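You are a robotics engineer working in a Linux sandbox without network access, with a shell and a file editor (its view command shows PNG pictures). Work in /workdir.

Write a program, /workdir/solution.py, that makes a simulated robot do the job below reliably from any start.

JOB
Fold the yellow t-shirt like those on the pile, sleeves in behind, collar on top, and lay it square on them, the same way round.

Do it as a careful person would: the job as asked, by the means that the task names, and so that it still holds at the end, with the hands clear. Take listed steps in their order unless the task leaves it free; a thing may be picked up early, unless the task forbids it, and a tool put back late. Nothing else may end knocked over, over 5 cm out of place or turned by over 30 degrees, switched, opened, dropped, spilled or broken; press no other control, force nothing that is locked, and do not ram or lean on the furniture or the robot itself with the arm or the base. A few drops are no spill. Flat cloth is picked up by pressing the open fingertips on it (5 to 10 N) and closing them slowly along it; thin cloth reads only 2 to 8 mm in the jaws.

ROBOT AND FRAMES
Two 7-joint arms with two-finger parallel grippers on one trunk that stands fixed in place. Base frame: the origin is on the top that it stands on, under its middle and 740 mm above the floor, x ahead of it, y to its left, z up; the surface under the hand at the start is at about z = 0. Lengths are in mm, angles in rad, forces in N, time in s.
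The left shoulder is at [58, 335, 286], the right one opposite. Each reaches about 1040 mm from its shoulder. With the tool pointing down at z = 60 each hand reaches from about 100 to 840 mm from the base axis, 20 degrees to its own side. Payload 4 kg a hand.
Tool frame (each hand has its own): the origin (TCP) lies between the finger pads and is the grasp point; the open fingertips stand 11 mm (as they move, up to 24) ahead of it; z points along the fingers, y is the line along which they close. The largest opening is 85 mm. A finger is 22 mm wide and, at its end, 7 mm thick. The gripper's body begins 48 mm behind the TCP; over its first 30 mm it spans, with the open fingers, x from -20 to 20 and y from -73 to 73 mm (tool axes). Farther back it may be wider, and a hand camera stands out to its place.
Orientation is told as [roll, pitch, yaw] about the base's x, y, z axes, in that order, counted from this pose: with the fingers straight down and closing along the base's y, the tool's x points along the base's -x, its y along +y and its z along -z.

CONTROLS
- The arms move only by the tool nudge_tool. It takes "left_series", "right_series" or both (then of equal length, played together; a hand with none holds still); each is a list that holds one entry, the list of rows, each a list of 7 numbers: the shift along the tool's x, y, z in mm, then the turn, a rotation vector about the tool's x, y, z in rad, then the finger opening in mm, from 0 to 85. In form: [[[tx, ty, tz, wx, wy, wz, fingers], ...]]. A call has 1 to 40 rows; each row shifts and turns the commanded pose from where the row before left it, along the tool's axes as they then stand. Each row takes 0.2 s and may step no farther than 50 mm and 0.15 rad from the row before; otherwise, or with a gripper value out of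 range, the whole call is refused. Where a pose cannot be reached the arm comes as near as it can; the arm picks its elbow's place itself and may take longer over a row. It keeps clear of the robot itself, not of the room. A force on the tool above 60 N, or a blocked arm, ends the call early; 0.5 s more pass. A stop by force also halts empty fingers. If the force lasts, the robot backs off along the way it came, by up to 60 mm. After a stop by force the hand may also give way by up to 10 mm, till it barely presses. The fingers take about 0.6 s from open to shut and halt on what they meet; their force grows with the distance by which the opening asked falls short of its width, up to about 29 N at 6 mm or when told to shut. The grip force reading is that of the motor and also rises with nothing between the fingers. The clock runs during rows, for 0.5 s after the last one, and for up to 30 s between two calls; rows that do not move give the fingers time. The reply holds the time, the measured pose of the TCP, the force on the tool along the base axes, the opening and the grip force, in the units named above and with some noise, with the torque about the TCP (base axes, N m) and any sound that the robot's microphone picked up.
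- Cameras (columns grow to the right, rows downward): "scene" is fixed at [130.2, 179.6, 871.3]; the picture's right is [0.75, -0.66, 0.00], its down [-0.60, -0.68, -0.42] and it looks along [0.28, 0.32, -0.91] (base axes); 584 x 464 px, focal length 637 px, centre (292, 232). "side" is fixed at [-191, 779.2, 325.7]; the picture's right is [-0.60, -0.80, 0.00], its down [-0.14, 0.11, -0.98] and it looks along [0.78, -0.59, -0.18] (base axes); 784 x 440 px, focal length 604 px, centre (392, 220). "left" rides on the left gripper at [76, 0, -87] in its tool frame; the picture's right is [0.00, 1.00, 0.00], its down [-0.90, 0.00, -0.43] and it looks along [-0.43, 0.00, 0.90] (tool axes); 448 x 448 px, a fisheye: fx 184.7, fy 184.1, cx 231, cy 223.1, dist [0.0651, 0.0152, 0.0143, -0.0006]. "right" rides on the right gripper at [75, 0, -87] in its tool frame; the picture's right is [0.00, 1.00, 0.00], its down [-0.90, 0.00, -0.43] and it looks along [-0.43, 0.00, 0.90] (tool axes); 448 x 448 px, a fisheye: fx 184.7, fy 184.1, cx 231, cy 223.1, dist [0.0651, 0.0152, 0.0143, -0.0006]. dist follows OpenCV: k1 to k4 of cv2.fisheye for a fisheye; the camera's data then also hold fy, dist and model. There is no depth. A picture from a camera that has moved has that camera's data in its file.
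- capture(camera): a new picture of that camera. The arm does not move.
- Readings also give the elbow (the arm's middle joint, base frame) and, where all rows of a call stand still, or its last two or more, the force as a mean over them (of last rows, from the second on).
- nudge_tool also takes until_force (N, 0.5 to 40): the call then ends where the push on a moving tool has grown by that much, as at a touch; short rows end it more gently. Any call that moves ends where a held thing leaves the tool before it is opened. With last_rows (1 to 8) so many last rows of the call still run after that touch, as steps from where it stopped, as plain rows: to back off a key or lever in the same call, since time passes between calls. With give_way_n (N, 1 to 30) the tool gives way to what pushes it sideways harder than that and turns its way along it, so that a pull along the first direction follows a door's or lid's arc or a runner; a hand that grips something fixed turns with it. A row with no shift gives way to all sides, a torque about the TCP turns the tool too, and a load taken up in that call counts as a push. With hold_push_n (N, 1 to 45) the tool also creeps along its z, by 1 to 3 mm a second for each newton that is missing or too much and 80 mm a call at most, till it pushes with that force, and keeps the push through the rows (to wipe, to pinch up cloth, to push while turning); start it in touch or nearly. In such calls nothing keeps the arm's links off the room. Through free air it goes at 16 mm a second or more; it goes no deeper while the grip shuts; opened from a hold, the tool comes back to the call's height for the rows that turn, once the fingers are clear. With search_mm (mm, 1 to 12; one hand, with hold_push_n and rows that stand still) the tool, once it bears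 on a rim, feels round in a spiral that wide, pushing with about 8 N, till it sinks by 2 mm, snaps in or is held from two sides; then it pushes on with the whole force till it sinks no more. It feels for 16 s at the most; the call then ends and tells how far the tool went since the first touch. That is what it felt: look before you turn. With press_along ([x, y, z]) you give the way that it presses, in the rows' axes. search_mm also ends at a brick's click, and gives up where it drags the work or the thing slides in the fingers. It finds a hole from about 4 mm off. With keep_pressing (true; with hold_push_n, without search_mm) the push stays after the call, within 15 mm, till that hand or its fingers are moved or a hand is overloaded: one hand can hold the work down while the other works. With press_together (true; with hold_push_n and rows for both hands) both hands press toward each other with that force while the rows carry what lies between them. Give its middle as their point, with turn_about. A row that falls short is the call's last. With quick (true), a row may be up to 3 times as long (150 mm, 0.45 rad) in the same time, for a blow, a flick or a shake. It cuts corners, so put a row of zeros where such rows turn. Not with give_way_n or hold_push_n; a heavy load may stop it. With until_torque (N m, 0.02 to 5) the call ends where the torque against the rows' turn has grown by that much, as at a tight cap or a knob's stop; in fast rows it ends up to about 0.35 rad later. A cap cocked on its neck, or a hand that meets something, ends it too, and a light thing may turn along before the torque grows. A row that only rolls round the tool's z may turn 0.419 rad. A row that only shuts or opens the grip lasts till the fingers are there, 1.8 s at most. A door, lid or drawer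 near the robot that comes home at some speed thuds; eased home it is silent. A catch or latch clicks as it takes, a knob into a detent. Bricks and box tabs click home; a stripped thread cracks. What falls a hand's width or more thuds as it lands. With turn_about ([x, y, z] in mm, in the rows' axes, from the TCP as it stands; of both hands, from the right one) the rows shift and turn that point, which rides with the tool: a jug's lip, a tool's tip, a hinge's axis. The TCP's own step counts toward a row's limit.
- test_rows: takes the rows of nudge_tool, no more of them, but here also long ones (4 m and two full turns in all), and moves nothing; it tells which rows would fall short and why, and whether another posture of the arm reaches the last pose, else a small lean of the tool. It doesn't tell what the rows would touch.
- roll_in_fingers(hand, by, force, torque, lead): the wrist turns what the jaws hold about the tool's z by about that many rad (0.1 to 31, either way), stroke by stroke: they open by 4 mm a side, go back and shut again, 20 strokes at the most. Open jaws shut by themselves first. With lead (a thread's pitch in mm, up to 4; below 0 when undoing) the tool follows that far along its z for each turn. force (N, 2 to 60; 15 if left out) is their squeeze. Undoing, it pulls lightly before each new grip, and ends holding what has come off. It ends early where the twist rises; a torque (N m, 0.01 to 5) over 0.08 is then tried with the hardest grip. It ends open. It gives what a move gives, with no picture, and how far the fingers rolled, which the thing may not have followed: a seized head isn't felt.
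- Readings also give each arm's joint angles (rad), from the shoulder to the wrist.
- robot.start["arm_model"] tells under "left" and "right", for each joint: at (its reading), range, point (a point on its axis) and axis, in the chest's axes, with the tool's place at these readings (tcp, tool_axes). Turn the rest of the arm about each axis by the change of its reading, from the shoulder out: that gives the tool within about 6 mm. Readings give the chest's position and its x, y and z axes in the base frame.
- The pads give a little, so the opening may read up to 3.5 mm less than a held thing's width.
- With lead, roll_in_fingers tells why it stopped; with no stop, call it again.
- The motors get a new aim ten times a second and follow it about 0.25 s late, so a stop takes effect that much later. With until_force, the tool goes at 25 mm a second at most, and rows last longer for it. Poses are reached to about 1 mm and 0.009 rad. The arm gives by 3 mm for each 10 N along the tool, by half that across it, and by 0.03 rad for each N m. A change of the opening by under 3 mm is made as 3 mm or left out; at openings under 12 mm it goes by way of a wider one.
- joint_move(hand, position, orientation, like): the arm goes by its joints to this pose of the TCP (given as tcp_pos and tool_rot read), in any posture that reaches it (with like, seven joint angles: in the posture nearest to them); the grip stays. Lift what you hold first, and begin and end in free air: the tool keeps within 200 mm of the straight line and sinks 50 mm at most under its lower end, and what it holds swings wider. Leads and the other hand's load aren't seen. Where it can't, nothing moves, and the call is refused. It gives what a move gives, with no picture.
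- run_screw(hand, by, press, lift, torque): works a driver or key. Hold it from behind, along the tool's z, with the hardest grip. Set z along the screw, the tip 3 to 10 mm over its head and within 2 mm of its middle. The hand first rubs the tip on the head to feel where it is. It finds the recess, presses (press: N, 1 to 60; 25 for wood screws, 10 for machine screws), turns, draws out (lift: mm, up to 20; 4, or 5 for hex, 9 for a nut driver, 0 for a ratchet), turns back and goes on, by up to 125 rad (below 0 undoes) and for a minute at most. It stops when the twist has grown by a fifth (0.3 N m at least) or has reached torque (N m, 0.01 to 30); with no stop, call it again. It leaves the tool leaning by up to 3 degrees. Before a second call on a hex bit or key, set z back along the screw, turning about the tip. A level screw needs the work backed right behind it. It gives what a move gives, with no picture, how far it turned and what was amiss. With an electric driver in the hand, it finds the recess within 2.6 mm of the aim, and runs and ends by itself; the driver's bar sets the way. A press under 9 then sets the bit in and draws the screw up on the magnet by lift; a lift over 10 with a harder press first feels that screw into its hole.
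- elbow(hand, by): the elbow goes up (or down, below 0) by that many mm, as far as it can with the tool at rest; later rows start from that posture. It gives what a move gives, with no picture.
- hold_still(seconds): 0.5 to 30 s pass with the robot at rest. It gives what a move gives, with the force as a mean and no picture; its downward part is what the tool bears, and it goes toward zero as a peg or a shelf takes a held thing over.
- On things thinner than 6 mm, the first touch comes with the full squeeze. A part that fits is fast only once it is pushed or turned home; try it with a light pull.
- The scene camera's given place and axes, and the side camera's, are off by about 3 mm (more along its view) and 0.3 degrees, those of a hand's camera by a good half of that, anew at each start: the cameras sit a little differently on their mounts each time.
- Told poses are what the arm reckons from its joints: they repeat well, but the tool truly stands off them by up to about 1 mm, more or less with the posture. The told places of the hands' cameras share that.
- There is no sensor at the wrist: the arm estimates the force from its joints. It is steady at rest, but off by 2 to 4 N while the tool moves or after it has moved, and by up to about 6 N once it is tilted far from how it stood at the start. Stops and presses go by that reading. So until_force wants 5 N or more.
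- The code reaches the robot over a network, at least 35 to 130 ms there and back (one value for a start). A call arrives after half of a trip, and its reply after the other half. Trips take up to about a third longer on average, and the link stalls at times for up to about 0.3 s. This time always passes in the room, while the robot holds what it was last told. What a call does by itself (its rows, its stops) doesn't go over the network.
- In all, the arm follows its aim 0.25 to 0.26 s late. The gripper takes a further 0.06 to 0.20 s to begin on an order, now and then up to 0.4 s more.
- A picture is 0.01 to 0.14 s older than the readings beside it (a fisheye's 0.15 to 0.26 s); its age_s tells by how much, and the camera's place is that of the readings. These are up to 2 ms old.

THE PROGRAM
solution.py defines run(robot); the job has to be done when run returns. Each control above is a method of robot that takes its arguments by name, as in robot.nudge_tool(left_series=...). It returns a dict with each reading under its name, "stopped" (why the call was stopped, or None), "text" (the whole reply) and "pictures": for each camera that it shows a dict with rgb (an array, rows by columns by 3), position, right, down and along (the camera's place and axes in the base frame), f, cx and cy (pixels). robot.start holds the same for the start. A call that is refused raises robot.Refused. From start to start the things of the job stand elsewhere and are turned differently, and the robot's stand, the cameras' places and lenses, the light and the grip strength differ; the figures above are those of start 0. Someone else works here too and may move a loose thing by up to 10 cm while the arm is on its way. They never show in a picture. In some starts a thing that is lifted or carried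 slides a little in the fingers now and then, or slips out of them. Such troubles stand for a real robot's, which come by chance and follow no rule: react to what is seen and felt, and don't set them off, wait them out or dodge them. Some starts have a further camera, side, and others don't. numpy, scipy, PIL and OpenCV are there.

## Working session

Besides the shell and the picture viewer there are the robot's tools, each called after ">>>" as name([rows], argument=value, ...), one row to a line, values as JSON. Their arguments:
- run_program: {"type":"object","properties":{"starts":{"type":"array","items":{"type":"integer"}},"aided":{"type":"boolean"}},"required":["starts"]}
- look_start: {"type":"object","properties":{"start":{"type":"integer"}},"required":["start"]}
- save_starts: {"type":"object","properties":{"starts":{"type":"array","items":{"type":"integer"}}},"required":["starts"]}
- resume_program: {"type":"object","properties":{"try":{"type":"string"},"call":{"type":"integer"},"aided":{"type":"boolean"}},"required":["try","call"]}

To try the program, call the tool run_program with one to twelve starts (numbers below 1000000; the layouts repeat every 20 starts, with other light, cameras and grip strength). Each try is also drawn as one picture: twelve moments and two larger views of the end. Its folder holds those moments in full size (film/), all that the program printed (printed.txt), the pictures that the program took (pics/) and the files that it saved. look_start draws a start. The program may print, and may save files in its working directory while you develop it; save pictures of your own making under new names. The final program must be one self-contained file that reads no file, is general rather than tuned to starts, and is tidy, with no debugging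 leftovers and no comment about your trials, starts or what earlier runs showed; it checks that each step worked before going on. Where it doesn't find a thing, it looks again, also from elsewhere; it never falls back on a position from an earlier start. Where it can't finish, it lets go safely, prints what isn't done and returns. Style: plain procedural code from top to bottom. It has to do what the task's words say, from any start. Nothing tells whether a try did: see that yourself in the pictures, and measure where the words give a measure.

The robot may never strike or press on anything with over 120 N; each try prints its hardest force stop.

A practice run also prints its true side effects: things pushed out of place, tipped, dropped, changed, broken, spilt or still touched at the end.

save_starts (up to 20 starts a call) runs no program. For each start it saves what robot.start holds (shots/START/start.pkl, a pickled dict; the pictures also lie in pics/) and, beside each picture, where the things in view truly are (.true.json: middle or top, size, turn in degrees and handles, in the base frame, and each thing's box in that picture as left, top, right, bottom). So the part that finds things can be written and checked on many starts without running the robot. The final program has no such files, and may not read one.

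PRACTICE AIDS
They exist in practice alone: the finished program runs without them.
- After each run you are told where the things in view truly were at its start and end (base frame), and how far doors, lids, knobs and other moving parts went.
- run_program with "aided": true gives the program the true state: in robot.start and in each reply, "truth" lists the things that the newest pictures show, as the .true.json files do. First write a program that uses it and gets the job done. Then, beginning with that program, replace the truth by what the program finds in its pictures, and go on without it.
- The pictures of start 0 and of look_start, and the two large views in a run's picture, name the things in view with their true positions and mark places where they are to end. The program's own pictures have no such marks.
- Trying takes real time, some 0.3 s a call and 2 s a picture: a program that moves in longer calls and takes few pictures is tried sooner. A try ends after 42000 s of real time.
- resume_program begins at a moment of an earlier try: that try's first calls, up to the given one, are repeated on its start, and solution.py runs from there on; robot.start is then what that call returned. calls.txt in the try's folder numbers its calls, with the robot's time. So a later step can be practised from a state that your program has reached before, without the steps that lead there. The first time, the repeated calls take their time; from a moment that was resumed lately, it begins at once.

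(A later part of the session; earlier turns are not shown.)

>>> run_program(starts=[1,3,6,10,15,17], aided=true)

```text
start 1: the program ran to its end; ended at 131 s after 95 calls; force stops 0; side effects: none; picture: runs/008_start1/film.png
truly, at the start (base frame, mm): yellow t-shirt middle [390.0, 419.0, 2.0], its own corners (two of the hem, then the upper outer ends) [[319.0, 634.0, 2.0], [164.0, 414.0, 4.0], [342.0, 198.0, 3.0], [582.0, 540.0, 3.0]], the middle of its top edge [522.0, 327.0, 2.0], 100% lying open; folded blue t-shirt middle [155.0, 129.0, 30.0], turned -116.0 degrees; folded green t-shirt middle [168.0, 133.0, 10.0], turned -119.0 degrees
truly, at the end (base frame, mm): yellow t-shirt middle [140.0, 135.0, 50.0], its own corners (two of the hem, then the upper outer ends) [[236.0, 169.0, 52.0], [170.0, 18.0, 49.0], [182.0, 69.0, 49.0], [188.0, 139.0, 45.0]], the middle of its top edge [224.0, 107.0, 45.0], 35% lying open; folded blue t-shirt middle [154.0, 127.0, 30.0], turned -117.0 degrees; folded green t-shirt middle [168.0, 131.0, 10.0], turned -120.0 degrees
k': [543.0, 150.0, 2.0]}]
[112.8] move<carry<fold_onto_pile real 1502 | l [521, 316, 105] y0.54 l0.22 Fz0.2 w7.6 q137=-0.0,0.1,-0.4 | r [404, 242, 104] y0.54 l0.08 Fz-0.5 w7.6 q137=1.0,-0.0,-0.5
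# half up [{'centre': [462.0, 279.0, 47.0], 'top_z': 124.0, 'own_corners': [[455.0, 392.0, 2.0], [363.0, 333.0, 1.0], [459.0, 264.0, 1.0], [466.0, 290.0, 1.0]], 'neck': [524.0, 202.0, 2.0]}]
[114.7] move<carry<fold_onto_pile real 1544 | l [522, 316, 226] y0.54 l0.21 Fz-0.5 w7.6 q137=-0.0,0.1,-0.5 | r [404, 244, 224] y0.54 l0.09 Fz-0.5 w7.6 q137=1.0,-0.0,-0.5
# hangs [{'centre': [460.0, 281.0, 157.0], 'top_z': 244.0, 'own_corners': [[487.0, 339.0, 77.0], [380.0, 257.0, 75.0], [424.0, 268.0, 95.0], [477.0, 299.0, 113.0]], 'neck': [474.0, 277.0, 69.0]}]
[118.0] move<carry<fold_onto_pile real 1607 | l [309, 132, 173] y1.12 l0.21 Fz-0.8 w7.3 q137=0.4,-0.0,-1.4 | r [250, 7, 173] y1.13 l0.09 Fz-0.5 w7.3 q137=0.8,-0.2,0.0
# before pile [{'centre': [279.0, 67.0, 104.0], 'top_z': 191.0, 'own_corners': [[276.0, 131.0, 22.0], [226.0, -2.0, 22.0], [257.0, 32.0, 41.0], [285.0, 89.0, 60.0]], 'neck': [296.0, 69.0, 17.0]}]
[120.3] move<carry<fold_onto_pile real 1658 | l [202, 182, 160] y1.13 l0.21 Fz0.2 w7.3 q137=0.4,-0.0,-1.4 | r [142, 59, 160] y1.13 l0.10 Fz0.3 w7.3 q137=1.2,-0.3,-0.4
# brushing [{'centre': [197.0, 107.0, 99.0], 'top_z': 178.0, 'own_corners': [[269.0, 153.0, 41.0], [189.0, 10.0, 31.0], [213.0, 54.0, 47.0], [223.0, 120.0, 59.0]], 'neck': [251.0, 93.0, 31.0]}]
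[123.0] move<carry<fold_onto_pile real 1712 | l [113, 225, 55] y1.12 l0.56 Fz2.8 w7.3 q137=0.4,-0.1,-1.3 | r [55, 99, 55] y1.12 l0.36 Fz1.0 w7.3 q137=1.8,-0.1,-1.1
# on pile [{'centre': [140.0, 136.0, 49.0], 'top_z': 72.0, 'own_corners': [[235.0, 173.0, 53.0], [171.0, 20.0, 49.0], [183.0, 72.0, 49.0], [187.0, 142.0, 46.0]], 'neck': [225.0, 111.0, 47.0]}]
[126.2] move<let_go<fold_onto_pile real 1760 | l [118, 228, 136] y1.12 l0.55 Fz-0.5 w30.0 q137=0.4,-0.0,-1.4 | r [37, 105, 138] y1.12 l0.36 Fz-0.2 w30.0 q137=1.8,-0.1,-1.0
[129.2] move<run real 1762 | l [344, 613, 201] y0.79 l0.01 Fz-0.3 w85.1 q137=-0.5,0.4,0.1 | r [37, 105, 138] y1.12 l0.36 Fz-0.1 w30.0 q137=1.8,-0.1,-1.0
[130.8] move<run real 1763 | l [344, 612, 201] y0.79 l0.01 Fz-1.0 w85.1 q137=-0.5,0.4,0.1 | r [138, 55, 219] y1.37 l0.00 Fz-0.4 w85.1 q137=1.0,-0.5,-0.2
# END [{'centre': [140.0, 135.0, 50.0], 'top_z': 73.0, 'own_corners': [[236.0, 169.0, 52.0], [170.0, 18.0, 49.0], [182.0, 69.0, 49.0], [188.0, 139.0, 45.0]], 'neck': [224.0, 107.0, 45.0]}]

start 3: the program ran to its end; ended at 135 s after 94 calls; force stops 0; side effects: none; picture: runs/008_start3/film.png
truly, at the start (base frame, mm): yellow t-shirt middle [495.0, -416.0, 2.0], its own corners (two of the hem, then the upper outer ends) [[717.0, -375.0, 2.0], [520.0, -191.0, 4.0], [282.0, -338.0, 3.0], [588.0, -623.0, 3.0]], the middle of its top edge [385.0, -534.0, 2.0], 100% lying open; folded blue t-shirt middle [269.0, -84.0, 30.0], turned 113.0 degrees; folded green t-shirt middle [260.0, -87.0, 10.0], turned 110.0 degrees
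truly, at the end (base frame, mm): yellow t-shirt middle [289.0, -81.0, 48.0], its own corners (two of the hem, then the upper outer ends) [[250.0, -167.0, 54.0], [194.0, -16.0, 27.0], [211.0, -35.0, 48.0], [252.0, -103.0, 45.0]], the middle of its top edge [207.0, -131.0, 42.0], 38% lying open; folded blue t-shirt middle [269.0, -84.0, 30.0], turned 113.0 degrees; folded green t-shirt middle [260.0, -87.0, 10.0], turned 110.0 degrees
 | l [299, -364, 104] y-0.34 l0.12 Fz0.9 w6.4 q137=1.3,0.3,-0.9 | r [434, -414, 106] y-0.35 l0.21 Fz-1.1 w7.7 q137=-0.6,-0.5,-0.4
# half up [{'centre': [369.0, -395.0, 48.0], 'top_z': 127.0, 'own_corners': [[437.0, -334.0, 2.0], [324.0, -290.0, 2.0], [338.0, -375.0, 1.0], [367.0, -387.0, 1.0]], 'neck': [347.0, -490.0, 2.0]}]
[115.6] move<carry<fold_onto_pile real 1352 | l [299, -366, 224] y-0.34 l0.21 Fz1.4 w6.4 q137=1.3,0.2,-0.8 | r [435, -415, 224] y-0.34 l0.21 Fz0.3 w7.7 q137=-0.6,-0.6,-0.3
# hangs [{'centre': [371.0, -392.0, 159.0], 'top_z': 245.0, 'own_corners': [[423.0, -404.0, 81.0], [306.0, -343.0, 85.0], [319.0, -368.0, 105.0], [387.0, -376.0, 110.0]], 'neck': [372.0, -414.0, 65.0]}]
[120.4] move<carry<fold_onto_pile real 1456 | l [118, -69, 172] y-1.18 l0.09 Fz2.2 w6.4 q137=1.5,0.1,-0.3 | r [174, -202, 173] y-1.17 l0.21 Fz-0.5 w7.2 q137=-0.6,-0.7,-1.0
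# before pile [{'centre': [148.0, -139.0, 106.0], 'top_z': 193.0, 'own_corners': [[172.0, -188.0, 29.0], [139.0, -51.0, 34.0], [130.0, -84.0, 51.0], [171.0, -143.0, 57.0]], 'neck': [132.0, -157.0, 12.0]}]
[122.8] move<carry<fold_onto_pile real 1518 | l [227, -24, 159] y-1.17 l0.09 Fz1.2 w6.4 q137=1.2,0.1,0.1 | r [285, -156, 158] y-1.18 l0.22 Fz-0.1 w7.2 q137=-0.5,-1.0,-1.7
# brushing [{'centre': [236.0, -103.0, 97.0], 'top_z': 178.0, 'own_corners': [[217.0, -177.0, 43.0], [188.0, -13.0, 35.0], [198.0, -49.0, 48.0], [220.0, -113.0, 54.0]], 'neck': [187.0, -135.0, 19.0]}]
[125.6] move<carry<fold_onto_pile real 1591 | l [317, 14, 54] y-1.17 l0.36 Fz0.9 w6.4 q137=0.6,-0.1,0.9 | r [373, -121, 55] y-1.17 l0.41 Fz-2.5 w7.2 q137=-0.0,-0.7,-1.9
# on pile [{'centre': [289.0, -81.0, 49.0], 'top_z': 75.0, 'own_corners': [[250.0, -166.0, 54.0], [193.0, -12.0, 29.0], [211.0, -34.0, 48.0], [252.0, -103.0, 45.0]], 'neck': [207.0, -130.0, 42.0]}]
[128.3] move<let_go<fold_onto_pile real 1638 | l [334, 23, 138] y-1.17 l0.36 Fz-1.3 w30.4 q137=0.6,-0.0,0.8 | r [392, -118, 139] y-1.17 l0.40 Fz-0.5 w30.4 q137=-0.0,-0.7,-1.9
[132.7] move<run real 1642 | l [333, 23, 138] y-1.17 l0.36 Fz-1.1 w30.4 q137=0.6,-0.0,0.8 | r [343, -612, 200] y-0.79 l0.01 Fz-1.3 w84.8 q137=-1.4,-0.9,-0.4
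[134.3] move<run real 1643 | l [239, -15, 220] y-1.09 l0.00 Fz0.5 w85.1 q137=1.4,0.3,0.1 | r [343, -612, 200] y-0.79 l0.01 Fz-1.2 w84.8 q137=-1.4,-0.9,-0.4
# END [{'centre': [289.0, -81.0, 48.0], 'top_z': 68.0, 'own_corners': [[250.0, -167.0, 54.0], [194.0, -16.0, 27.0], [211.0, -35.0, 48.0], [252.0, -103.0, 45.0]], 'neck': [207.0, -131.0, 42.0]}]

start 6: the program ran to its end; ended at 112 s after 87 calls; force stops 0; side effects: none; picture: runs/008_start6/film.png
truly, at the start (base frame, mm): yellow t-shirt middle [471.0, -297.0, 2.0], its own corners (two of the hem, then the upper outer ends) [[693.0, -252.0, 2.0], [493.0, -72.0, 4.0], [257.0, -222.0, 3.0], [567.0, -502.0, 3.0]], the middle of its top edge [363.0, -417.0, 2.0], 100% lying open; folded blue t-shirt middle [242.0, -6.0, 30.0], turned 112.0 degrees; folded green t-shirt middle [233.0, -9.0, 10.0], turned 110.0 degrees
truly, at the end (base frame, mm): yellow t-shirt middle [259.0, 3.0, 48.0], its own corners (two of the hem, then the upper outer ends) [[225.0, -112.0, 40.0], [161.0, 59.0, 37.0], [190.0, 43.0, 47.0], [223.0, -10.0, 46.0]], the middle of its top edge [180.0, -46.0, 42.0], 36% lying open; folded blue t-shirt middle [242.0, -6.0, 30.0], turned 112.0 degrees; folded green t-shirt middle [233.0, -9.0, 10.0], turned 110.0 degrees
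92.8] move<carry<fold_onto_pile real 1068 | l [393, -247, 103] y-0.46 l0.09 Fz-1.3 w6.4 q137=1.3,0.5,-0.4 | r [520, -314, 106] y-0.46 l0.22 Fz-2.6 w6.8 q137=0.0,0.1,-0.3
# half up [{'centre': [456.0, -286.0, 48.0], 'top_z': 123.0, 'own_corners': [[547.0, -236.0, 2.0], [441.0, -177.0, 2.0], [395.0, -259.0, 1.0], [459.0, -279.0, 2.0]], 'neck': [421.0, -377.0, 2.0]}]
[94.6] move<carry<fold_onto_pile real 1109 | l [393, -249, 220] y-0.46 l0.09 Fz-1.4 w6.4 q137=1.2,0.6,-0.4 | r [522, -314, 220] y-0.47 l0.20 Fz-1.4 w6.8 q137=0.0,0.1,-0.4
# hangs [{'centre': [458.0, -281.0, 155.0], 'top_z': 239.0, 'own_corners': [[536.0, -311.0, 70.0], [407.0, -219.0, 81.0], [406.0, -243.0, 111.0], [464.0, -279.0, 113.0]], 'neck': [459.0, -299.0, 64.0]}]
[98.7] move<carry<fold_onto_pile real 1210 | l [90, 8, 166] y-1.16 l0.09 Fz0.2 w6.0 q137=1.8,0.4,-0.3 | r [145, -125, 169] y-1.16 l0.22 Fz-1.6 w6.8 q137=0.5,-0.3,-1.8
# before pile [{'centre': [117.0, -59.0, 102.0], 'top_z': 185.0, 'own_corners': [[151.0, -137.0, 19.0], [120.0, 24.0, 28.0], [106.0, 9.0, 55.0], [120.0, -63.0, 61.0]], 'neck': [100.0, -81.0, 13.0]}]
[101.0] move<carry<fold_onto_pile real 1269 | l [200, 55, 154] y-1.16 l0.09 Fz-0.1 w6.0 q137=1.6,0.6,0.2 | r [257, -76, 155] y-1.17 l0.21 Fz-1.8 w6.8 q137=0.5,-0.3,-1.7
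# brushing [{'centre': [203.0, -21.0, 95.0], 'top_z': 173.0, 'own_corners': [[199.0, -118.0, 28.0], [139.0, 47.0, 38.0], [162.0, 31.0, 52.0], [193.0, -24.0, 57.0]], 'neck': [160.0, -54.0, 21.0]}]
[103.6] move<carry<fold_onto_pile real 1342 | l [288, 94, 54] y-1.17 l0.37 Fz-1.9 w6.0 q137=0.8,0.4,1.4 | r [346, -38, 53] y-1.17 l0.40 Fz2.1 w6.8 q137=0.5,-0.2,-1.7
# on pile [{'centre': [259.0, 3.0, 49.0], 'top_z': 72.0, 'own_corners': [[225.0, -112.0, 40.0], [162.0, 59.0, 38.0], [191.0, 43.0, 47.0], [224.0, -10.0, 47.0]], 'neck': [180.0, -46.0, 42.0]}]
[106.5] move<let_go<fold_onto_pile real 1399 | l [304, 103, 137] y-1.17 l0.36 Fz-1.4 w30.0 q137=0.8,0.5,1.2 | r [365, -36, 137] y-1.16 l0.40 Fz-1.4 w30.0 q137=0.4,-0.2,-1.7
[110.4] move<run real 1403 | l [304, 103, 137] y-1.17 l0.36 Fz-1.4 w30.0 q137=0.8,0.5,1.2 | r [342, -613, 200] y-0.79 l0.00 Fz-1.1 w85.2 q137=-0.7,0.1,0.0
[112.2] move<run real 1404 | l [210, 63, 219] y-1.06 l0.00 Fz-2.5 w85.2 q137=1.5,0.5,0.1 | r [343, -612, 200] y-0.79 l0.01 Fz-1.1 w85.2 q137=-0.7,0.1,0.0
# END [{'centre': [259.0, 3.0, 48.0], 'top_z': 68.0, 'own_corners': [[225.0, -112.0, 40.0], [161.0, 59.0, 37.0], [190.0, 43.0, 47.0], [223.0, -10.0, 46.0]], 'neck': [180.0, -46.0, 42.0]}]

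start 10: the program ran to its end; ended at 123 s after 94 calls; force stops 0; side effects: none; picture: runs/008_start10/film.png
truly, at the start (base frame, mm): yellow t-shirt middle [398.0, 374.0, 2.0], its own corners (two of the hem, then the upper outer ends) [[434.0, 597.0, 2.0], [195.0, 473.0, 4.0], [253.0, 199.0, 3.0], [624.0, 392.0, 3.0]], the middle of its top edge [473.0, 231.0, 2.0], 100% lying open; folded blue t-shirt middle [108.0, 130.0, 30.0], turned -142.0 degrees; folded green t-shirt middle [112.0, 122.0, 10.0], turned -144.0 degrees
truly, at the end (base frame, mm): yellow t-shirt middle [99.0, 140.0, 48.0], its own corners (two of the hem, then the upper outer ends) [[219.0, 144.0, 30.0], [82.0, 32.0, 50.0], [78.0, 50.0, 53.0], [136.0, 116.0, 45.0]], the middle of its top edge [165.0, 77.0, 42.0], 36% lying open; folded blue t-shirt middle [108.0, 129.0, 30.0], turned -142.0 degrees; folded green t-shirt middle [111.0, 120.0, 10.0], turned -145.0 degrees
, 6.0]], 'neck': [541.0, 153.0, 2.0]}]
[102.2] move<carry<fold_onto_pile real 1109 | l [525, 315, 106] y0.47 l0.21 Fz-0.8 w5.7 q137=0.1,0.2,-0.3 | r [398, 249, 104] y0.47 l0.08 Fz-1.2 w6.9 q137=1.2,0.4,-0.4
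# half up [{'centre': [463.0, 278.0, 47.0], 'top_z': 123.0, 'own_corners': [[476.0, 395.0, 2.0], [367.0, 323.0, 1.0], [417.0, 265.0, 1.0], [463.0, 283.0, 1.0]], 'neck': [518.0, 198.0, 2.0]}]
[104.4] move<carry<fold_onto_pile real 1165 | l [528, 315, 223] y0.47 l0.21 Fz-0.7 w5.7 q137=-0.0,0.1,-0.4 | r [398, 250, 221] y0.47 l0.09 Fz0.9 w6.9 q137=1.2,0.4,-0.5
# hangs [{'centre': [462.0, 281.0, 155.0], 'top_z': 239.0, 'own_corners': [[531.0, 331.0, 69.0], [393.0, 265.0, 76.0], [399.0, 258.0, 98.0], [471.0, 301.0, 111.0]], 'neck': [480.0, 270.0, 68.0]}]
[108.6] move<carry<fold_onto_pile real 1269 | l [249, 67, 170] y0.67 l0.21 Fz-1.2 w5.7 q137=0.6,-0.2,-1.3 | r [138, -24, 169] y0.68 l0.09 Fz0.2 w6.9 q137=1.7,0.3,-0.7
# before pile [{'centre': [194.0, 18.0, 103.0], 'top_z': 187.0, 'own_corners': [[252.0, 81.0, 16.0], [130.0, -12.0, 23.0], [138.0, -18.0, 45.0], [199.0, 38.0, 58.0]], 'neck': [217.0, 8.0, 16.0]}]
[110.7] move<carry<fold_onto_pile real 1321 | l [175, 159, 158] y0.68 l0.21 Fz-1.0 w5.7 q137=0.5,-0.1,-1.1 | r [62, 69, 158] y0.68 l0.10 Fz-0.3 w6.9 q137=1.9,0.3,-0.9
# brushing [{'centre': [136.0, 91.0, 98.0], 'top_z': 175.0, 'own_corners': [[231.0, 119.0, 25.0], [102.0, 9.0, 37.0], [103.0, 20.0, 53.0], [156.0, 85.0, 58.0]], 'neck': [180.0, 55.0, 27.0]}]
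[114.3] move<carry<fold_onto_pile real 1435 | l [113, 235, 54] y0.68 l0.52 Fz0.1 w5.7 q137=0.4,-0.1,-1.1 | r [2, 145, 53] y0.68 l0.36 Fz-0.3 w6.9 q137=1.8,-0.1,-1.4
# on pile [{'centre': [98.0, 142.0, 48.0], 'top_z': 72.0, 'own_corners': [[219.0, 147.0, 30.0], [83.0, 34.0, 50.0], [78.0, 52.0, 53.0], [136.0, 119.0, 45.0]], 'neck': [165.0, 81.0, 43.0]}]
[116.9] move<let_go<fold_onto_pile real 1492 | l [119, 240, 136] y0.68 l0.51 Fz-0.6 w30.3 q137=0.4,-0.1,-1.1 | r [-11, 157, 138] y0.68 l0.36 Fz-0.9 w29.7 q137=1.8,-0.2,-1.3
[120.6] move<run real 1494 | l [342, 612, 199] y0.78 l0.01 Fz-0.6 w84.9 q137=-0.5,0.4,0.1 | r [-12, 157, 138] y0.68 l0.36 Fz-0.2 w29.7 q137=1.8,-0.2,-1.3
[122.9] move<run real 1497 | l [342, 612, 199] y0.78 l0.01 Fz-0.6 w84.9 q137=-0.5,0.4,0.1 | r [99, 53, 219] y1.47 l0.00 Fz0.1 w85.2 q137=1.1,-0.5,-0.2
# END [{'centre': [99.0, 140.0, 48.0], 'top_z': 69.0, 'own_corners': [[219.0, 144.0, 30.0], [82.0, 32.0, 50.0], [78.0, 50.0, 53.0], [136.0, 116.0, 45.0]], 'neck': [165.0, 77.0, 42.0]}]

start 15: the program ran to its end; ended at 123 s after 87 calls; force stops 0; side effects: none; picture: runs/008_start15/film.png
truly, at the start (base frame, mm): yellow t-shirt middle [457.0, -314.0, 2.0], its own corners (two of the hem, then the upper outer ends) [[679.0, -270.0, 2.0], [480.0, -89.0, 4.0], [244.0, -238.0, 3.0], [553.0, -519.0, 3.0]], the middle of its top edge [349.0, -433.0, 2.0], 100% lying open; folded blue t-shirt middle [224.0, -10.0, 30.0], turned 126.0 degrees; folded green t-shirt middle [215.0, -12.0, 10.0], turned 123.0 degrees
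truly, at the end (base frame, mm): yellow t-shirt middle [240.0, -6.0, 49.0], its own corners (two of the hem, then the upper outer ends) [[220.0, -111.0, 45.0], [134.0, 26.0, 49.0], [171.0, -2.0, 46.0], [207.0, -25.0, 45.0]], the middle of its top edge [176.0, -74.0, 42.0], 35% lying open
ve<carry<fold_onto_pile real 1280 | l [390, -246, 103] y-0.49 l0.08 Fz-1.7 w6.8 q137=1.2,0.3,-0.5 | r [512, -311, 106] y-0.50 l0.21 Fz-0.6 w6.8 q137=0.1,0.2,-0.3
# half up [{'centre': [455.0, -284.0, 48.0], 'top_z': 124.0, 'own_corners': [[546.0, -226.0, 2.0], [438.0, -176.0, 2.0], [436.0, -270.0, 1.0], [456.0, -270.0, 1.0]], 'neck': [418.0, -373.0, 2.0]}]
[104.9] move<carry<fold_onto_pile real 1317 | l [391, -246, 222] y-0.50 l0.10 Fz-2.1 w6.8 q137=1.2,0.3,-0.5 | r [512, -313, 222] y-0.50 l0.21 Fz0.0 w6.8 q137=0.1,0.2,-0.4
# hangs [{'centre': [455.0, -283.0, 157.0], 'top_z': 241.0, 'own_corners': [[521.0, -312.0, 71.0], [402.0, -229.0, 82.0], [420.0, -261.0, 106.0], [463.0, -272.0, 113.0]], 'neck': [460.0, -308.0, 68.0]}]
[109.2] move<carry<fold_onto_pile real 1410 | l [72, -38, 171] y-0.93 l0.08 Fz-0.5 w6.8 q137=1.7,0.1,-0.6 | r [153, -148, 171] y-0.92 l0.22 Fz1.3 w6.8 q137=0.5,-0.2,-1.4
# before pile [{'centre': [115.0, -97.0, 105.0], 'top_z': 190.0, 'own_corners': [[161.0, -152.0, 19.0], [81.0, -21.0, 31.0], [92.0, -60.0, 52.0], [128.0, -90.0, 61.0]], 'neck': [110.0, -121.0, 16.0]}]
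[111.3] move<carry<fold_onto_pile real 1461 | l [169, 34, 158] y-0.93 l0.09 Fz-2.3 w6.8 q137=1.4,0.2,-0.3 | r [252, -76, 156] y-0.93 l0.21 Fz-0.4 w6.8 q137=0.5,-0.2,-1.5
# brushing [{'centre': [192.0, -40.0, 97.0], 'top_z': 176.0, 'own_corners': [[197.0, -123.0, 32.0], [112.0, 11.0, 41.0], [149.0, -18.0, 51.0], [182.0, -46.0, 57.0]], 'neck': [159.0, -84.0, 21.0]}]
[113.8] move<carry<fold_onto_pile real 1538 | l [247, 91, 53] y-0.94 l0.37 Fz-0.4 w6.8 q137=0.6,0.1,1.2 | r [327, -18, 54] y-0.94 l0.41 Fz-0.1 w6.8 q137=0.6,-0.1,-1.5
# on pile [{'centre': [240.0, -6.0, 49.0], 'top_z': 71.0, 'own_corners': [[220.0, -110.0, 45.0], [135.0, 26.0, 49.0], [171.0, -2.0, 47.0], [207.0, -25.0, 45.0]], 'neck': [177.0, -73.0, 42.0]}]
[116.2] move<let_go<fold_onto_pile real 1585 | l [260, 104, 137] y-0.94 l0.36 Fz-1.4 w29.4 q137=0.6,0.2,0.9 | r [346, -11, 138] y-0.94 l0.41 Fz-0.5 w30.1 q137=0.6,-0.1,-1.6
[120.9] move<run real 1589 | l [260, 104, 137] y-0.94 l0.37 Fz-0.6 w29.4 q137=0.6,0.2,0.9 | r [344, -611, 201] y-0.78 l0.01 Fz0.7 w85.2 q137=-0.6,0.3,0.1
[122.6] move<run real 1590 | l [192, 59, 220] y-1.11 l0.00 Fz-1.1 w84.9 q137=1.2,0.1,0.0 | r [344, -612, 201] y-0.78 l0.01 Fz0.6 w85.2 q137=-0.6,0.3,0.1
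# END [{'centre': [240.0, -6.0, 49.0], 'top_z': 72.0, 'own_corners': [[220.0, -111.0, 45.0], [134.0, 26.0, 49.0], [171.0, -2.0, 46.0], [207.0, -25.0, 45.0]], 'neck': [176.0, -74.0, 42.0]}]

start 17: the program ran to its end; ended at 125 s after 94 calls; force stops 0; side effects: none; picture: runs/008_start17/film.png
truly, at the start (base frame, mm): yellow t-shirt middle [411.0, 402.0, 2.0], its own corners (two of the hem, then the upper outer ends) [[401.0, 628.0, 2.0], [192.0, 458.0, 4.0], [304.0, 202.0, 3.0], [629.0, 465.0, 3.0]], the middle of its top edge [512.0, 277.0, 2.0], 100% lying open; folded blue t-shirt middle [184.0, 82.0, 30.0], turned -99.0 degrees; folded green t-shirt middle [190.0, 85.0, 10.0], turned -102.0 degrees
truly, at the end (base frame, mm): yellow t-shirt middle [167.0, 96.0, 48.0], its own corners (two of the hem, then the upper outer ends) [[233.0, 173.0, 12.0], [240.0, 17.0, 53.0], [209.0, 43.0, 47.0], [206.0, 95.0, 46.0]], the middle of its top edge [261.0, 89.0, 42.0], 35% lying open; folded blue t-shirt middle [184.0, 81.0, 30.0], turned -100.0 degrees; folded green t-shirt middle [191.0, 84.0, 10.0], turned -102.0 degrees
rners': [[477.0, 381.0, 1.0], [368.0, 319.0, 2.0], [441.0, 275.0, 2.0], [465.0, 280.0, 1.0]], 'neck': [521.0, 184.0, 2.0]}]
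[107.4] move<carry<fold_onto_pile real 1225 | l [524, 303, 219] y0.53 l0.21 Fz0.5 w5.6 q137=0.1,0.3,-0.4 | r [409, 236, 219] y0.52 l0.09 Fz0.8 w6.4 q137=1.2,0.4,-0.4
# hangs [{'centre': [469.0, 269.0, 153.0], 'top_z': 235.0, 'own_corners': [[543.0, 320.0, 75.0], [400.0, 254.0, 69.0], [421.0, 256.0, 106.0], [469.0, 275.0, 109.0]], 'neck': [485.0, 244.0, 65.0]}]
[111.0] move<carry<fold_onto_pile real 1313 | l [333, 130, 168] y1.42 l0.21 Fz0.2 w5.2 q137=0.6,0.2,-1.6 | r [313, -2, 167] y1.42 l0.09 Fz2.4 w6.0 q137=1.1,0.3,0.7
# before pile [{'centre': [324.0, 65.0, 100.0], 'top_z': 182.0, 'own_corners': [[329.0, 157.0, 22.0], [288.0, 3.0, 15.0], [304.0, 19.0, 52.0], [321.0, 66.0, 57.0]], 'neck': [348.0, 62.0, 11.0]}]
[113.5] move<carry<fold_onto_pile real 1389 | l [213, 147, 154] y1.42 l0.22 Fz0.5 w5.2 q137=0.7,0.1,-1.8 | r [194, 16, 154] y1.42 l0.09 Fz1.6 w6.0 q137=1.3,0.2,0.3
# brushing [{'centre': [230.0, 80.0, 94.0], 'top_z': 169.0, 'own_corners': [[264.0, 166.0, 24.0], [267.0, 0.0, 30.0], [244.0, 27.0, 53.0], [245.0, 78.0, 56.0]], 'neck': [284.0, 76.0, 21.0]}]
[116.3] move<carry<fold_onto_pile real 1483 | l [118, 163, 55] y1.42 l0.53 Fz2.7 w4.8 q137=0.6,0.1,-1.3 | r [104, 30, 63] y1.42 l0.32 Fz2.1 w5.6 q137=2.0,0.4,-0.5
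    !! right hand out of reach, approached as far as the arm can: row 9 (row 9: the arm would meet the robot's body; short by 12.0 mm and 0.052 rad)
# on pile [{'centre': [166.0, 96.0, 49.0], 'top_z': 74.0, 'own_corners': [[230.0, 174.0, 12.0], [240.0, 18.0, 53.0], [208.0, 44.0, 47.0], [204.0, 96.0, 46.0]], 'neck': [259.0, 92.0, 42.0]}]
[118.5] move<let_go<fold_onto_pile real 1549 | l [120, 165, 64] y1.42 l0.53 Fz0.3 w30.0 q137=0.6,0.1,-1.3 | r [103, 29, 65] y1.42 l0.32 Fz1.9 w29.6 q137=2.0,0.4,-0.5
    !! right hand out of reach, approached as far as the arm can: row 4 (row 4: the arm would meet the robot's body; short by 12.0 mm and 0.0 rad)
[122.6] move<run real 1624 | l [344, 611, 201] y0.79 l0.01 Fz0.1 w85.2 q137=-0.4,0.5,0.2 | r [103, 29, 65] y1.42 l0.32 Fz1.9 w29.6 q137=2.0,0.4,-0.5
[124.2] move<run real 1642 | l [344, 611, 201] y0.79 l0.01 Fz0.0 w85.2 q137=-0.4,0.5,0.2 | r [163, 11, 220] y1.27 l0.01 Fz0.7 w85.2 q137=1.5,0.3,0.1
# END [{'centre': [167.0, 96.0, 48.0], 'top_z': 74.0, 'own_corners': [[233.0, 173.0, 12.0], [240.0, 17.0, 53.0], [209.0, 43.0, 47.0], [206.0, 95.0, 46.0]], 'neck': [261.0, 89.0, 42.0]}]
```

```bash
cd /workdir; ls; ls runs; cat dev/base.py
```

```text
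dev
pics
runs
shots
solution.py
start0
summ.py
002_start11
003_start11
004_start12
004_start13
004_start6
005_start0
005_start1
005_start3
005_start6
006_start1
007_start3
008_start1
008_start10
008_start15
008_start17
008_start3
008_start6
import itertools

import cv2
import numpy as np
from scipy import ndimage
from scipy.spatial.transform import Rotation

HANDS = ("left", "right")
UP = np.array([0.0, 0.0, 1.0])
TOOL_DOWN = np.diag([-1.0, 1.0, -1.0])
TIP = 24.0            # the shut fingertips stand this far ahead of the TCP
CAMERA_OUT = 76.0     # the hand camera stands this far out along the tool's x

state = {}            # the newest reading, the arms' measures and the table's direction


class Unfinished(Exception):
    """The job cannot be carried on."""


# ---------------------------------------------------------------- geometry

def wrap(angle):
    return (angle + np.pi) % (2 * np.pi) - np.pi


def unit(v):
    return np.asarray(v, float) / np.linalg.norm(v)


def flat(v):
    return np.array([v[0], v[1], 0.0])


def heading(v):
    return np.arctan2(v[1], v[0])


def toward(angle):
    return np.array([np.cos(angle), np.sin(angle), 0.0])


def spin(vector):
    """Rotation matrix of a rotation vector."""
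    angle = np.linalg.norm(vector)
    if angle < 1e-9:
        return np.eye(3)
    x, y, z = vector / angle
    k = np.array([[0, -z, y], [z, 0, -x], [-y, x, 0]])
    return np.eye(3) + np.sin(angle) * k + (1 - np.cos(angle)) * k @ k


def tool_axes(yaw, lean=np.zeros(3)):
    """Tool pointing down, its camera toward yaw, its wrist leant over by the level vector lean (rad)."""
    return spin(np.array([-lean[1], lean[0], 0.0])) @ spin((yaw + np.pi) * UP) @ TOOL_DOWN


def yaw_and_lean(axes):
    back = -axes[:, 2]
    side = np.hypot(back[0], back[1])
    lean = flat(back) / max(side, 1e-9) * np.arctan2(side, back[2])
    upright = tool_axes(0.0, lean).T @ axes
    return -np.arctan2(upright[1, 0], upright[0, 0]), lean


# ---------------------------------------------------------------- reach

def read_arms(start):
    for hand in HANDS:
        model = start["arm_model"][hand]
        points = np.array(model["point"]) + start["chest position"]
        tcp = np.array(model["tcp"]) + start["chest position"]
        upper = np.linalg.norm(points[3] - points[1])
        fore = np.linalg.norm(points[5] - points[3])
        bend = model["range"][3][1]
        state[hand] = dict(shoulder=np.array([*points[0][:2], points[1][2]]), upper=upper, fore=fore,
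                           wrist=np.linalg.norm(tcp - points[5]) + TIP, bow=model["range"][5][1],
                           shortest=np.sqrt(upper ** 2 + fore ** 2 + 2 * upper * fore * np.cos(bend)),
                           sense=model["axis"][6][2] / -model["tool_axes"][2][2])


def wrist_of(hand, tip, lean):
    angle = np.linalg.norm(lean, axis=-1, keepdims=True)
    return tip + state[hand]["wrist"] * (lean * np.sinc(angle / np.pi) + UP * np.cos(angle))


def reach_margin(hand, tip, lean=np.zeros(3)):
    """By how many mm the arm is inside its reach there, elbow up; takes arrays of places too."""
    arm = state[hand]
    wrist = wrist_of(hand, tip, lean)
    span = wrist - arm["shoulder"]
    length = np.linalg.norm(span, axis=-1, keepdims=True)
    along = span / length
    rise = UP - along * along[..., 2:]
    rise = rise / np.linalg.norm(rise, axis=-1, keepdims=True)
    cos = np.clip((arm["upper"] ** 2 + length ** 2 - arm["fore"] ** 2) / (2 * arm["upper"] * length), -1, 1)
    elbow = arm["shoulder"] + arm["upper"] * (cos * along + np.sqrt(1 - cos ** 2) * rise)
    bow = np.arccos(np.clip(np.sum((wrist - elbow) * (tip - wrist), -1) / arm["fore"] / arm["wrist"], -1, 1))
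    length = length[..., 0]
    return np.minimum.reduce([length - arm["shortest"], arm["upper"] + arm["fore"] - length,
                              200 * (arm["bow"] - bow)])


def twist_of(hand, tip, yaw, lean):
    """The last joint's turn from the middle of its range, where the camera points away from the base."""
    return wrap(yaw - heading(wrist_of(hand, tip, lean) - state[hand]["shoulder"]))


# ---------------------------------------------------------------- moving

def keep(reply):
    state["reading"] = reply
    return reply


def pose(hand):
    """Fingertips' place, yaw and lean."""
    reading = state["reading"]
    axes = Rotation.from_euler("xyz", reading[hand + "_tool_rot"]).as_matrix() @ TOOL_DOWN
    return (np.array(reading[hand + "_tcp_pos"]) + TIP * axes[:, 2], *yaw_and_lean(axes))


def rows_for(hand, steps):
    tip, yaw, lean = pose(hand)
    axes = tool_axes(yaw, lean)
    tcp = tip - TIP * axes[:, 2]
    rows = []
    for tip, yaw, lean, opening in steps:
        next_axes = tool_axes(yaw, lean)
        next_tcp = tip - TIP * next_axes[:, 2]
        turn = Rotation.from_matrix(axes.T @ next_axes).as_rotvec()
        rows.append([float(n) for n in (*axes.T @ (next_tcp - tcp), *turn, opening)])
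        tcp, axes = next_tcp, next_axes
    return rows


def move(robot, paths, step=40.0, **options):
    """Takes the hands together through their lists of (tip, yaw, lean, opening); tells whether they arrived."""
    steps = {hand: [] for hand in paths}
    last = {hand: pose(hand) for hand in paths}
    twist = {hand: state["reading"][hand + "_joint angles"][6] * state[hand]["sense"] for hand in paths}
    for keys in zip(*paths.values()):
        legs, count = {}, 1
        for hand, (tip, yaw, lean, opening) in zip(paths, keys):
            tip0, yaw0, lean0 = last[hand]
            turn = wrap(yaw - yaw0)
            swing = wrap(twist_of(hand, tip, yaw, lean) - twist_of(hand, *last[hand]) - turn)
            if abs(twist[hand] + turn + swing) > np.pi:
                turn -= 2 * np.pi * np.sign(twist[hand] + turn + swing)
            twist[hand] += turn + swing
            legs[hand] = (tip - tip0, turn, lean - lean0, opening)
            count = max(count, int(np.ceil(max(np.linalg.norm(tip - tip0) / step,
                                               (abs(turn) + np.linalg.norm(lean - lean0)) / 0.135))))
        for hand, (shift, turn, tilt, opening) in legs.items():
            tip0, yaw0, lean0 = last[hand]
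            steps[hand] += [(tip0 + shift * f, yaw0 + turn * f, lean0 + tilt * f, opening)
                            for f in np.arange(1, count + 1) / count]
            last[hand] = steps[hand][-1][:3]
    for first in range(0, len(steps[hand]), 36):
        series = {hand + "_series": [rows_for(hand, steps[hand][first:first + 36])] for hand in paths}
        reply = keep(robot.nudge_tool(**series, **options))
        if reply["stopped"] or any(np.linalg.norm(pose(hand)[0] - steps[hand][first:first + 36][-1][0]) > 7
                                   for hand in paths):
            return False
    return True


# ---------------------------------------------------------------- seeing

def pixel_of(picture, points):
    offset = points - np.asarray(picture["position"])
    x, y, z = (offset @ np.asarray(picture[axis]) for axis in ("right", "down", "along"))
    if picture.get("model") == "fisheye":
        radius = np.maximum(np.hypot(x, y), 1e-6)
        angle = np.arctan2(radius, z)
        scale = angle * (1 + sum(k * angle ** (2 * i + 2) for i, k in enumerate(picture["dist"]))) / radius
        seen = angle < 1.1
    else:
        scale, seen = 1 / np.maximum(z, 1), z > 1
    column = picture["cx"] + picture["f"] * x * scale
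    row = picture["cy"] + picture.get("fy", picture["f"]) * y * scale
    return np.where(seen, column, -9).astype(np.float32), np.where(seen, row, -9).astype(np.float32)


def top_view(picture, centre, height, half, mm=1.5):
    """The picture laid onto a level square: its colours and the base-frame place of each cell."""
    ticks = np.arange(-half, half + mm / 2, mm)
    xs, ys = np.meshgrid(centre[0] + ticks, centre[1] + ticks)
    places = np.dstack([xs, ys, np.full_like(xs, height)])
    rgb = cv2.remap(np.ascontiguousarray(picture["rgb"]), *pixel_of(picture, places), cv2.INTER_LINEAR)
    return cv2.GaussianBlur(rgb.astype(np.float32), (0, 0), 0.8), places * (1, 1, 0)


def warmth(rgb):
    return (rgb[..., 0] - rgb[..., 2]) / (np.maximum(rgb[..., 0], rgb[..., 2]) + 5)


def yellow_cells(rgb):
    tint = warmth(rgb)
    lit = (rgb[..., 0] > 30) & (rgb[..., 1] > 0.5 * rgb[..., 0])
    cloth, table = tint[lit & (tint > 0.55)], tint[lit & (tint > 0.05) & (tint < 0.48)]
    if cloth.size < 50 or table.size < 50:
        return lit & (tint > 0.55)
    return lit & (tint > max(0.5, (np.median(cloth) + np.median(table)) / 2))


def blue_cells(rgb):
    tint = warmth(rgb)
    table = tint[(rgb[..., 0] > 70) & (tint > 0.05) & (tint < 0.48)]
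    return (rgb[..., 2] > 28) & (tint < (np.median(table) if table.size else 0.25) - 0.24)


def largest_patch(cells):
    labels, count = ndimage.label(ndimage.binary_opening(cells, iterations=2))
    if count == 0:
        return np.zeros_like(cells)
    return ndimage.binary_fill_holes(labels == 1 + np.argmax(np.bincount(labels.ravel())[1:]))


def locate(pictures, colour, height):
    """Rough place of the biggest patch of that colour in these pictures, or None."""
    cells = False
    for picture in pictures:
        rgb, places = top_view(picture, (400, 0), height, 900, 5.0)
        cells = cells | colour(rgb) & (np.abs(places[..., 0] - 400) < 550)
    patch = largest_patch(cells)
    return places[patch].mean(0) if patch.sum() * 25 > 4000 else None


def mirror_axis(points, angles):
    """Of these directions through the points' middle, the one that mirrors them best, and how well."""
    middle = points.mean(0)
    cells = np.round((points - middle)[:, :2] / 2).astype(int)
    size = np.abs(cells).max() * 2
    grid = np.zeros((2 * size + 1, 2 * size + 1), np.float32)
    grid[cells[:, 0] + size, cells[:, 1] + size] = 1
    sample = (points - middle)[::7]
    scores = []
    for angle in angles:
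        axis = toward(angle)
        image = (2 * np.outer(sample @ axis, axis) - sample)[:, :2] / 2 + size
        scores.append(ndimage.map_coordinates(grid, image.T, order=1).mean())
    return angles[int(np.argmax(scores))], max(scores)


def measure_shirt(points):
    """The spread shirt's middle, axes and measures from the places that it covers."""
    angle, _ = mirror_axis(points, np.radians(np.arange(0, 180, 3.0)))
    angle, evenness = mirror_axis(points, angle + np.radians(np.arange(-3, 3.1, 0.3)))
    middle, up = points.mean(0), toward(angle)
    x, y = (points - middle) @ np.cross(up, UP), (points - middle) @ up
    if y[np.abs(x) > 0.85 * np.abs(x).max()].mean() < 0:
        up, x, y = -up, -x, -y
    hem = np.percentile(y[np.abs(x) < 60], 0.2)
    body = (y > hem + 15) & (y < hem + 120)
    return dict(middle=middle, up=up, right=np.cross(up, UP), evenness=evenness, hem=hem,
                neck=np.percentile(y[np.abs(x) < 15], 99.8), half=np.percentile(np.abs(x[body]), 99.7),
                span=np.percentile(np.abs(x), 99.97), x=x, y=y)


def measure_pile(points):
    """Middle, collar direction, width and length of the folded shirt that covers these places."""
    outline = points[:, :2].astype(np.float32)
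    angle = np.radians(cv2.minAreaRect(outline)[2])
    middle = points.mean(0)
    dents = []
    for quarter in range(4):
        up = toward(angle + quarter * np.pi / 2)
        x, y = (points - middle) @ np.cross(up, UP), (points - middle) @ up
        tops = [y[np.abs(x - at) < 6].max() for at in (-42, 0, 42)]
        dents.append((tops[0] + tops[2]) / 2 - tops[1])
    angle += int(np.argmax(dents)) * np.pi / 2
    angle, _ = mirror_axis(points, angle + np.radians(np.arange(-10, 10.1, 0.5)))
    up = toward(angle)
    right = np.cross(up, UP)
    (x0, x1), (y0, y1) = (np.percentile(points @ axis, (0.1, 99.9)) for axis in (right, up))
    return dict(middle=right * (x0 + x1) / 2 + up * (y0 + y1) / 2, up=up, right=right,
                width=x1 - x0, length=y1 - y0, dent=np.diff(np.sort(dents))[-1])
```

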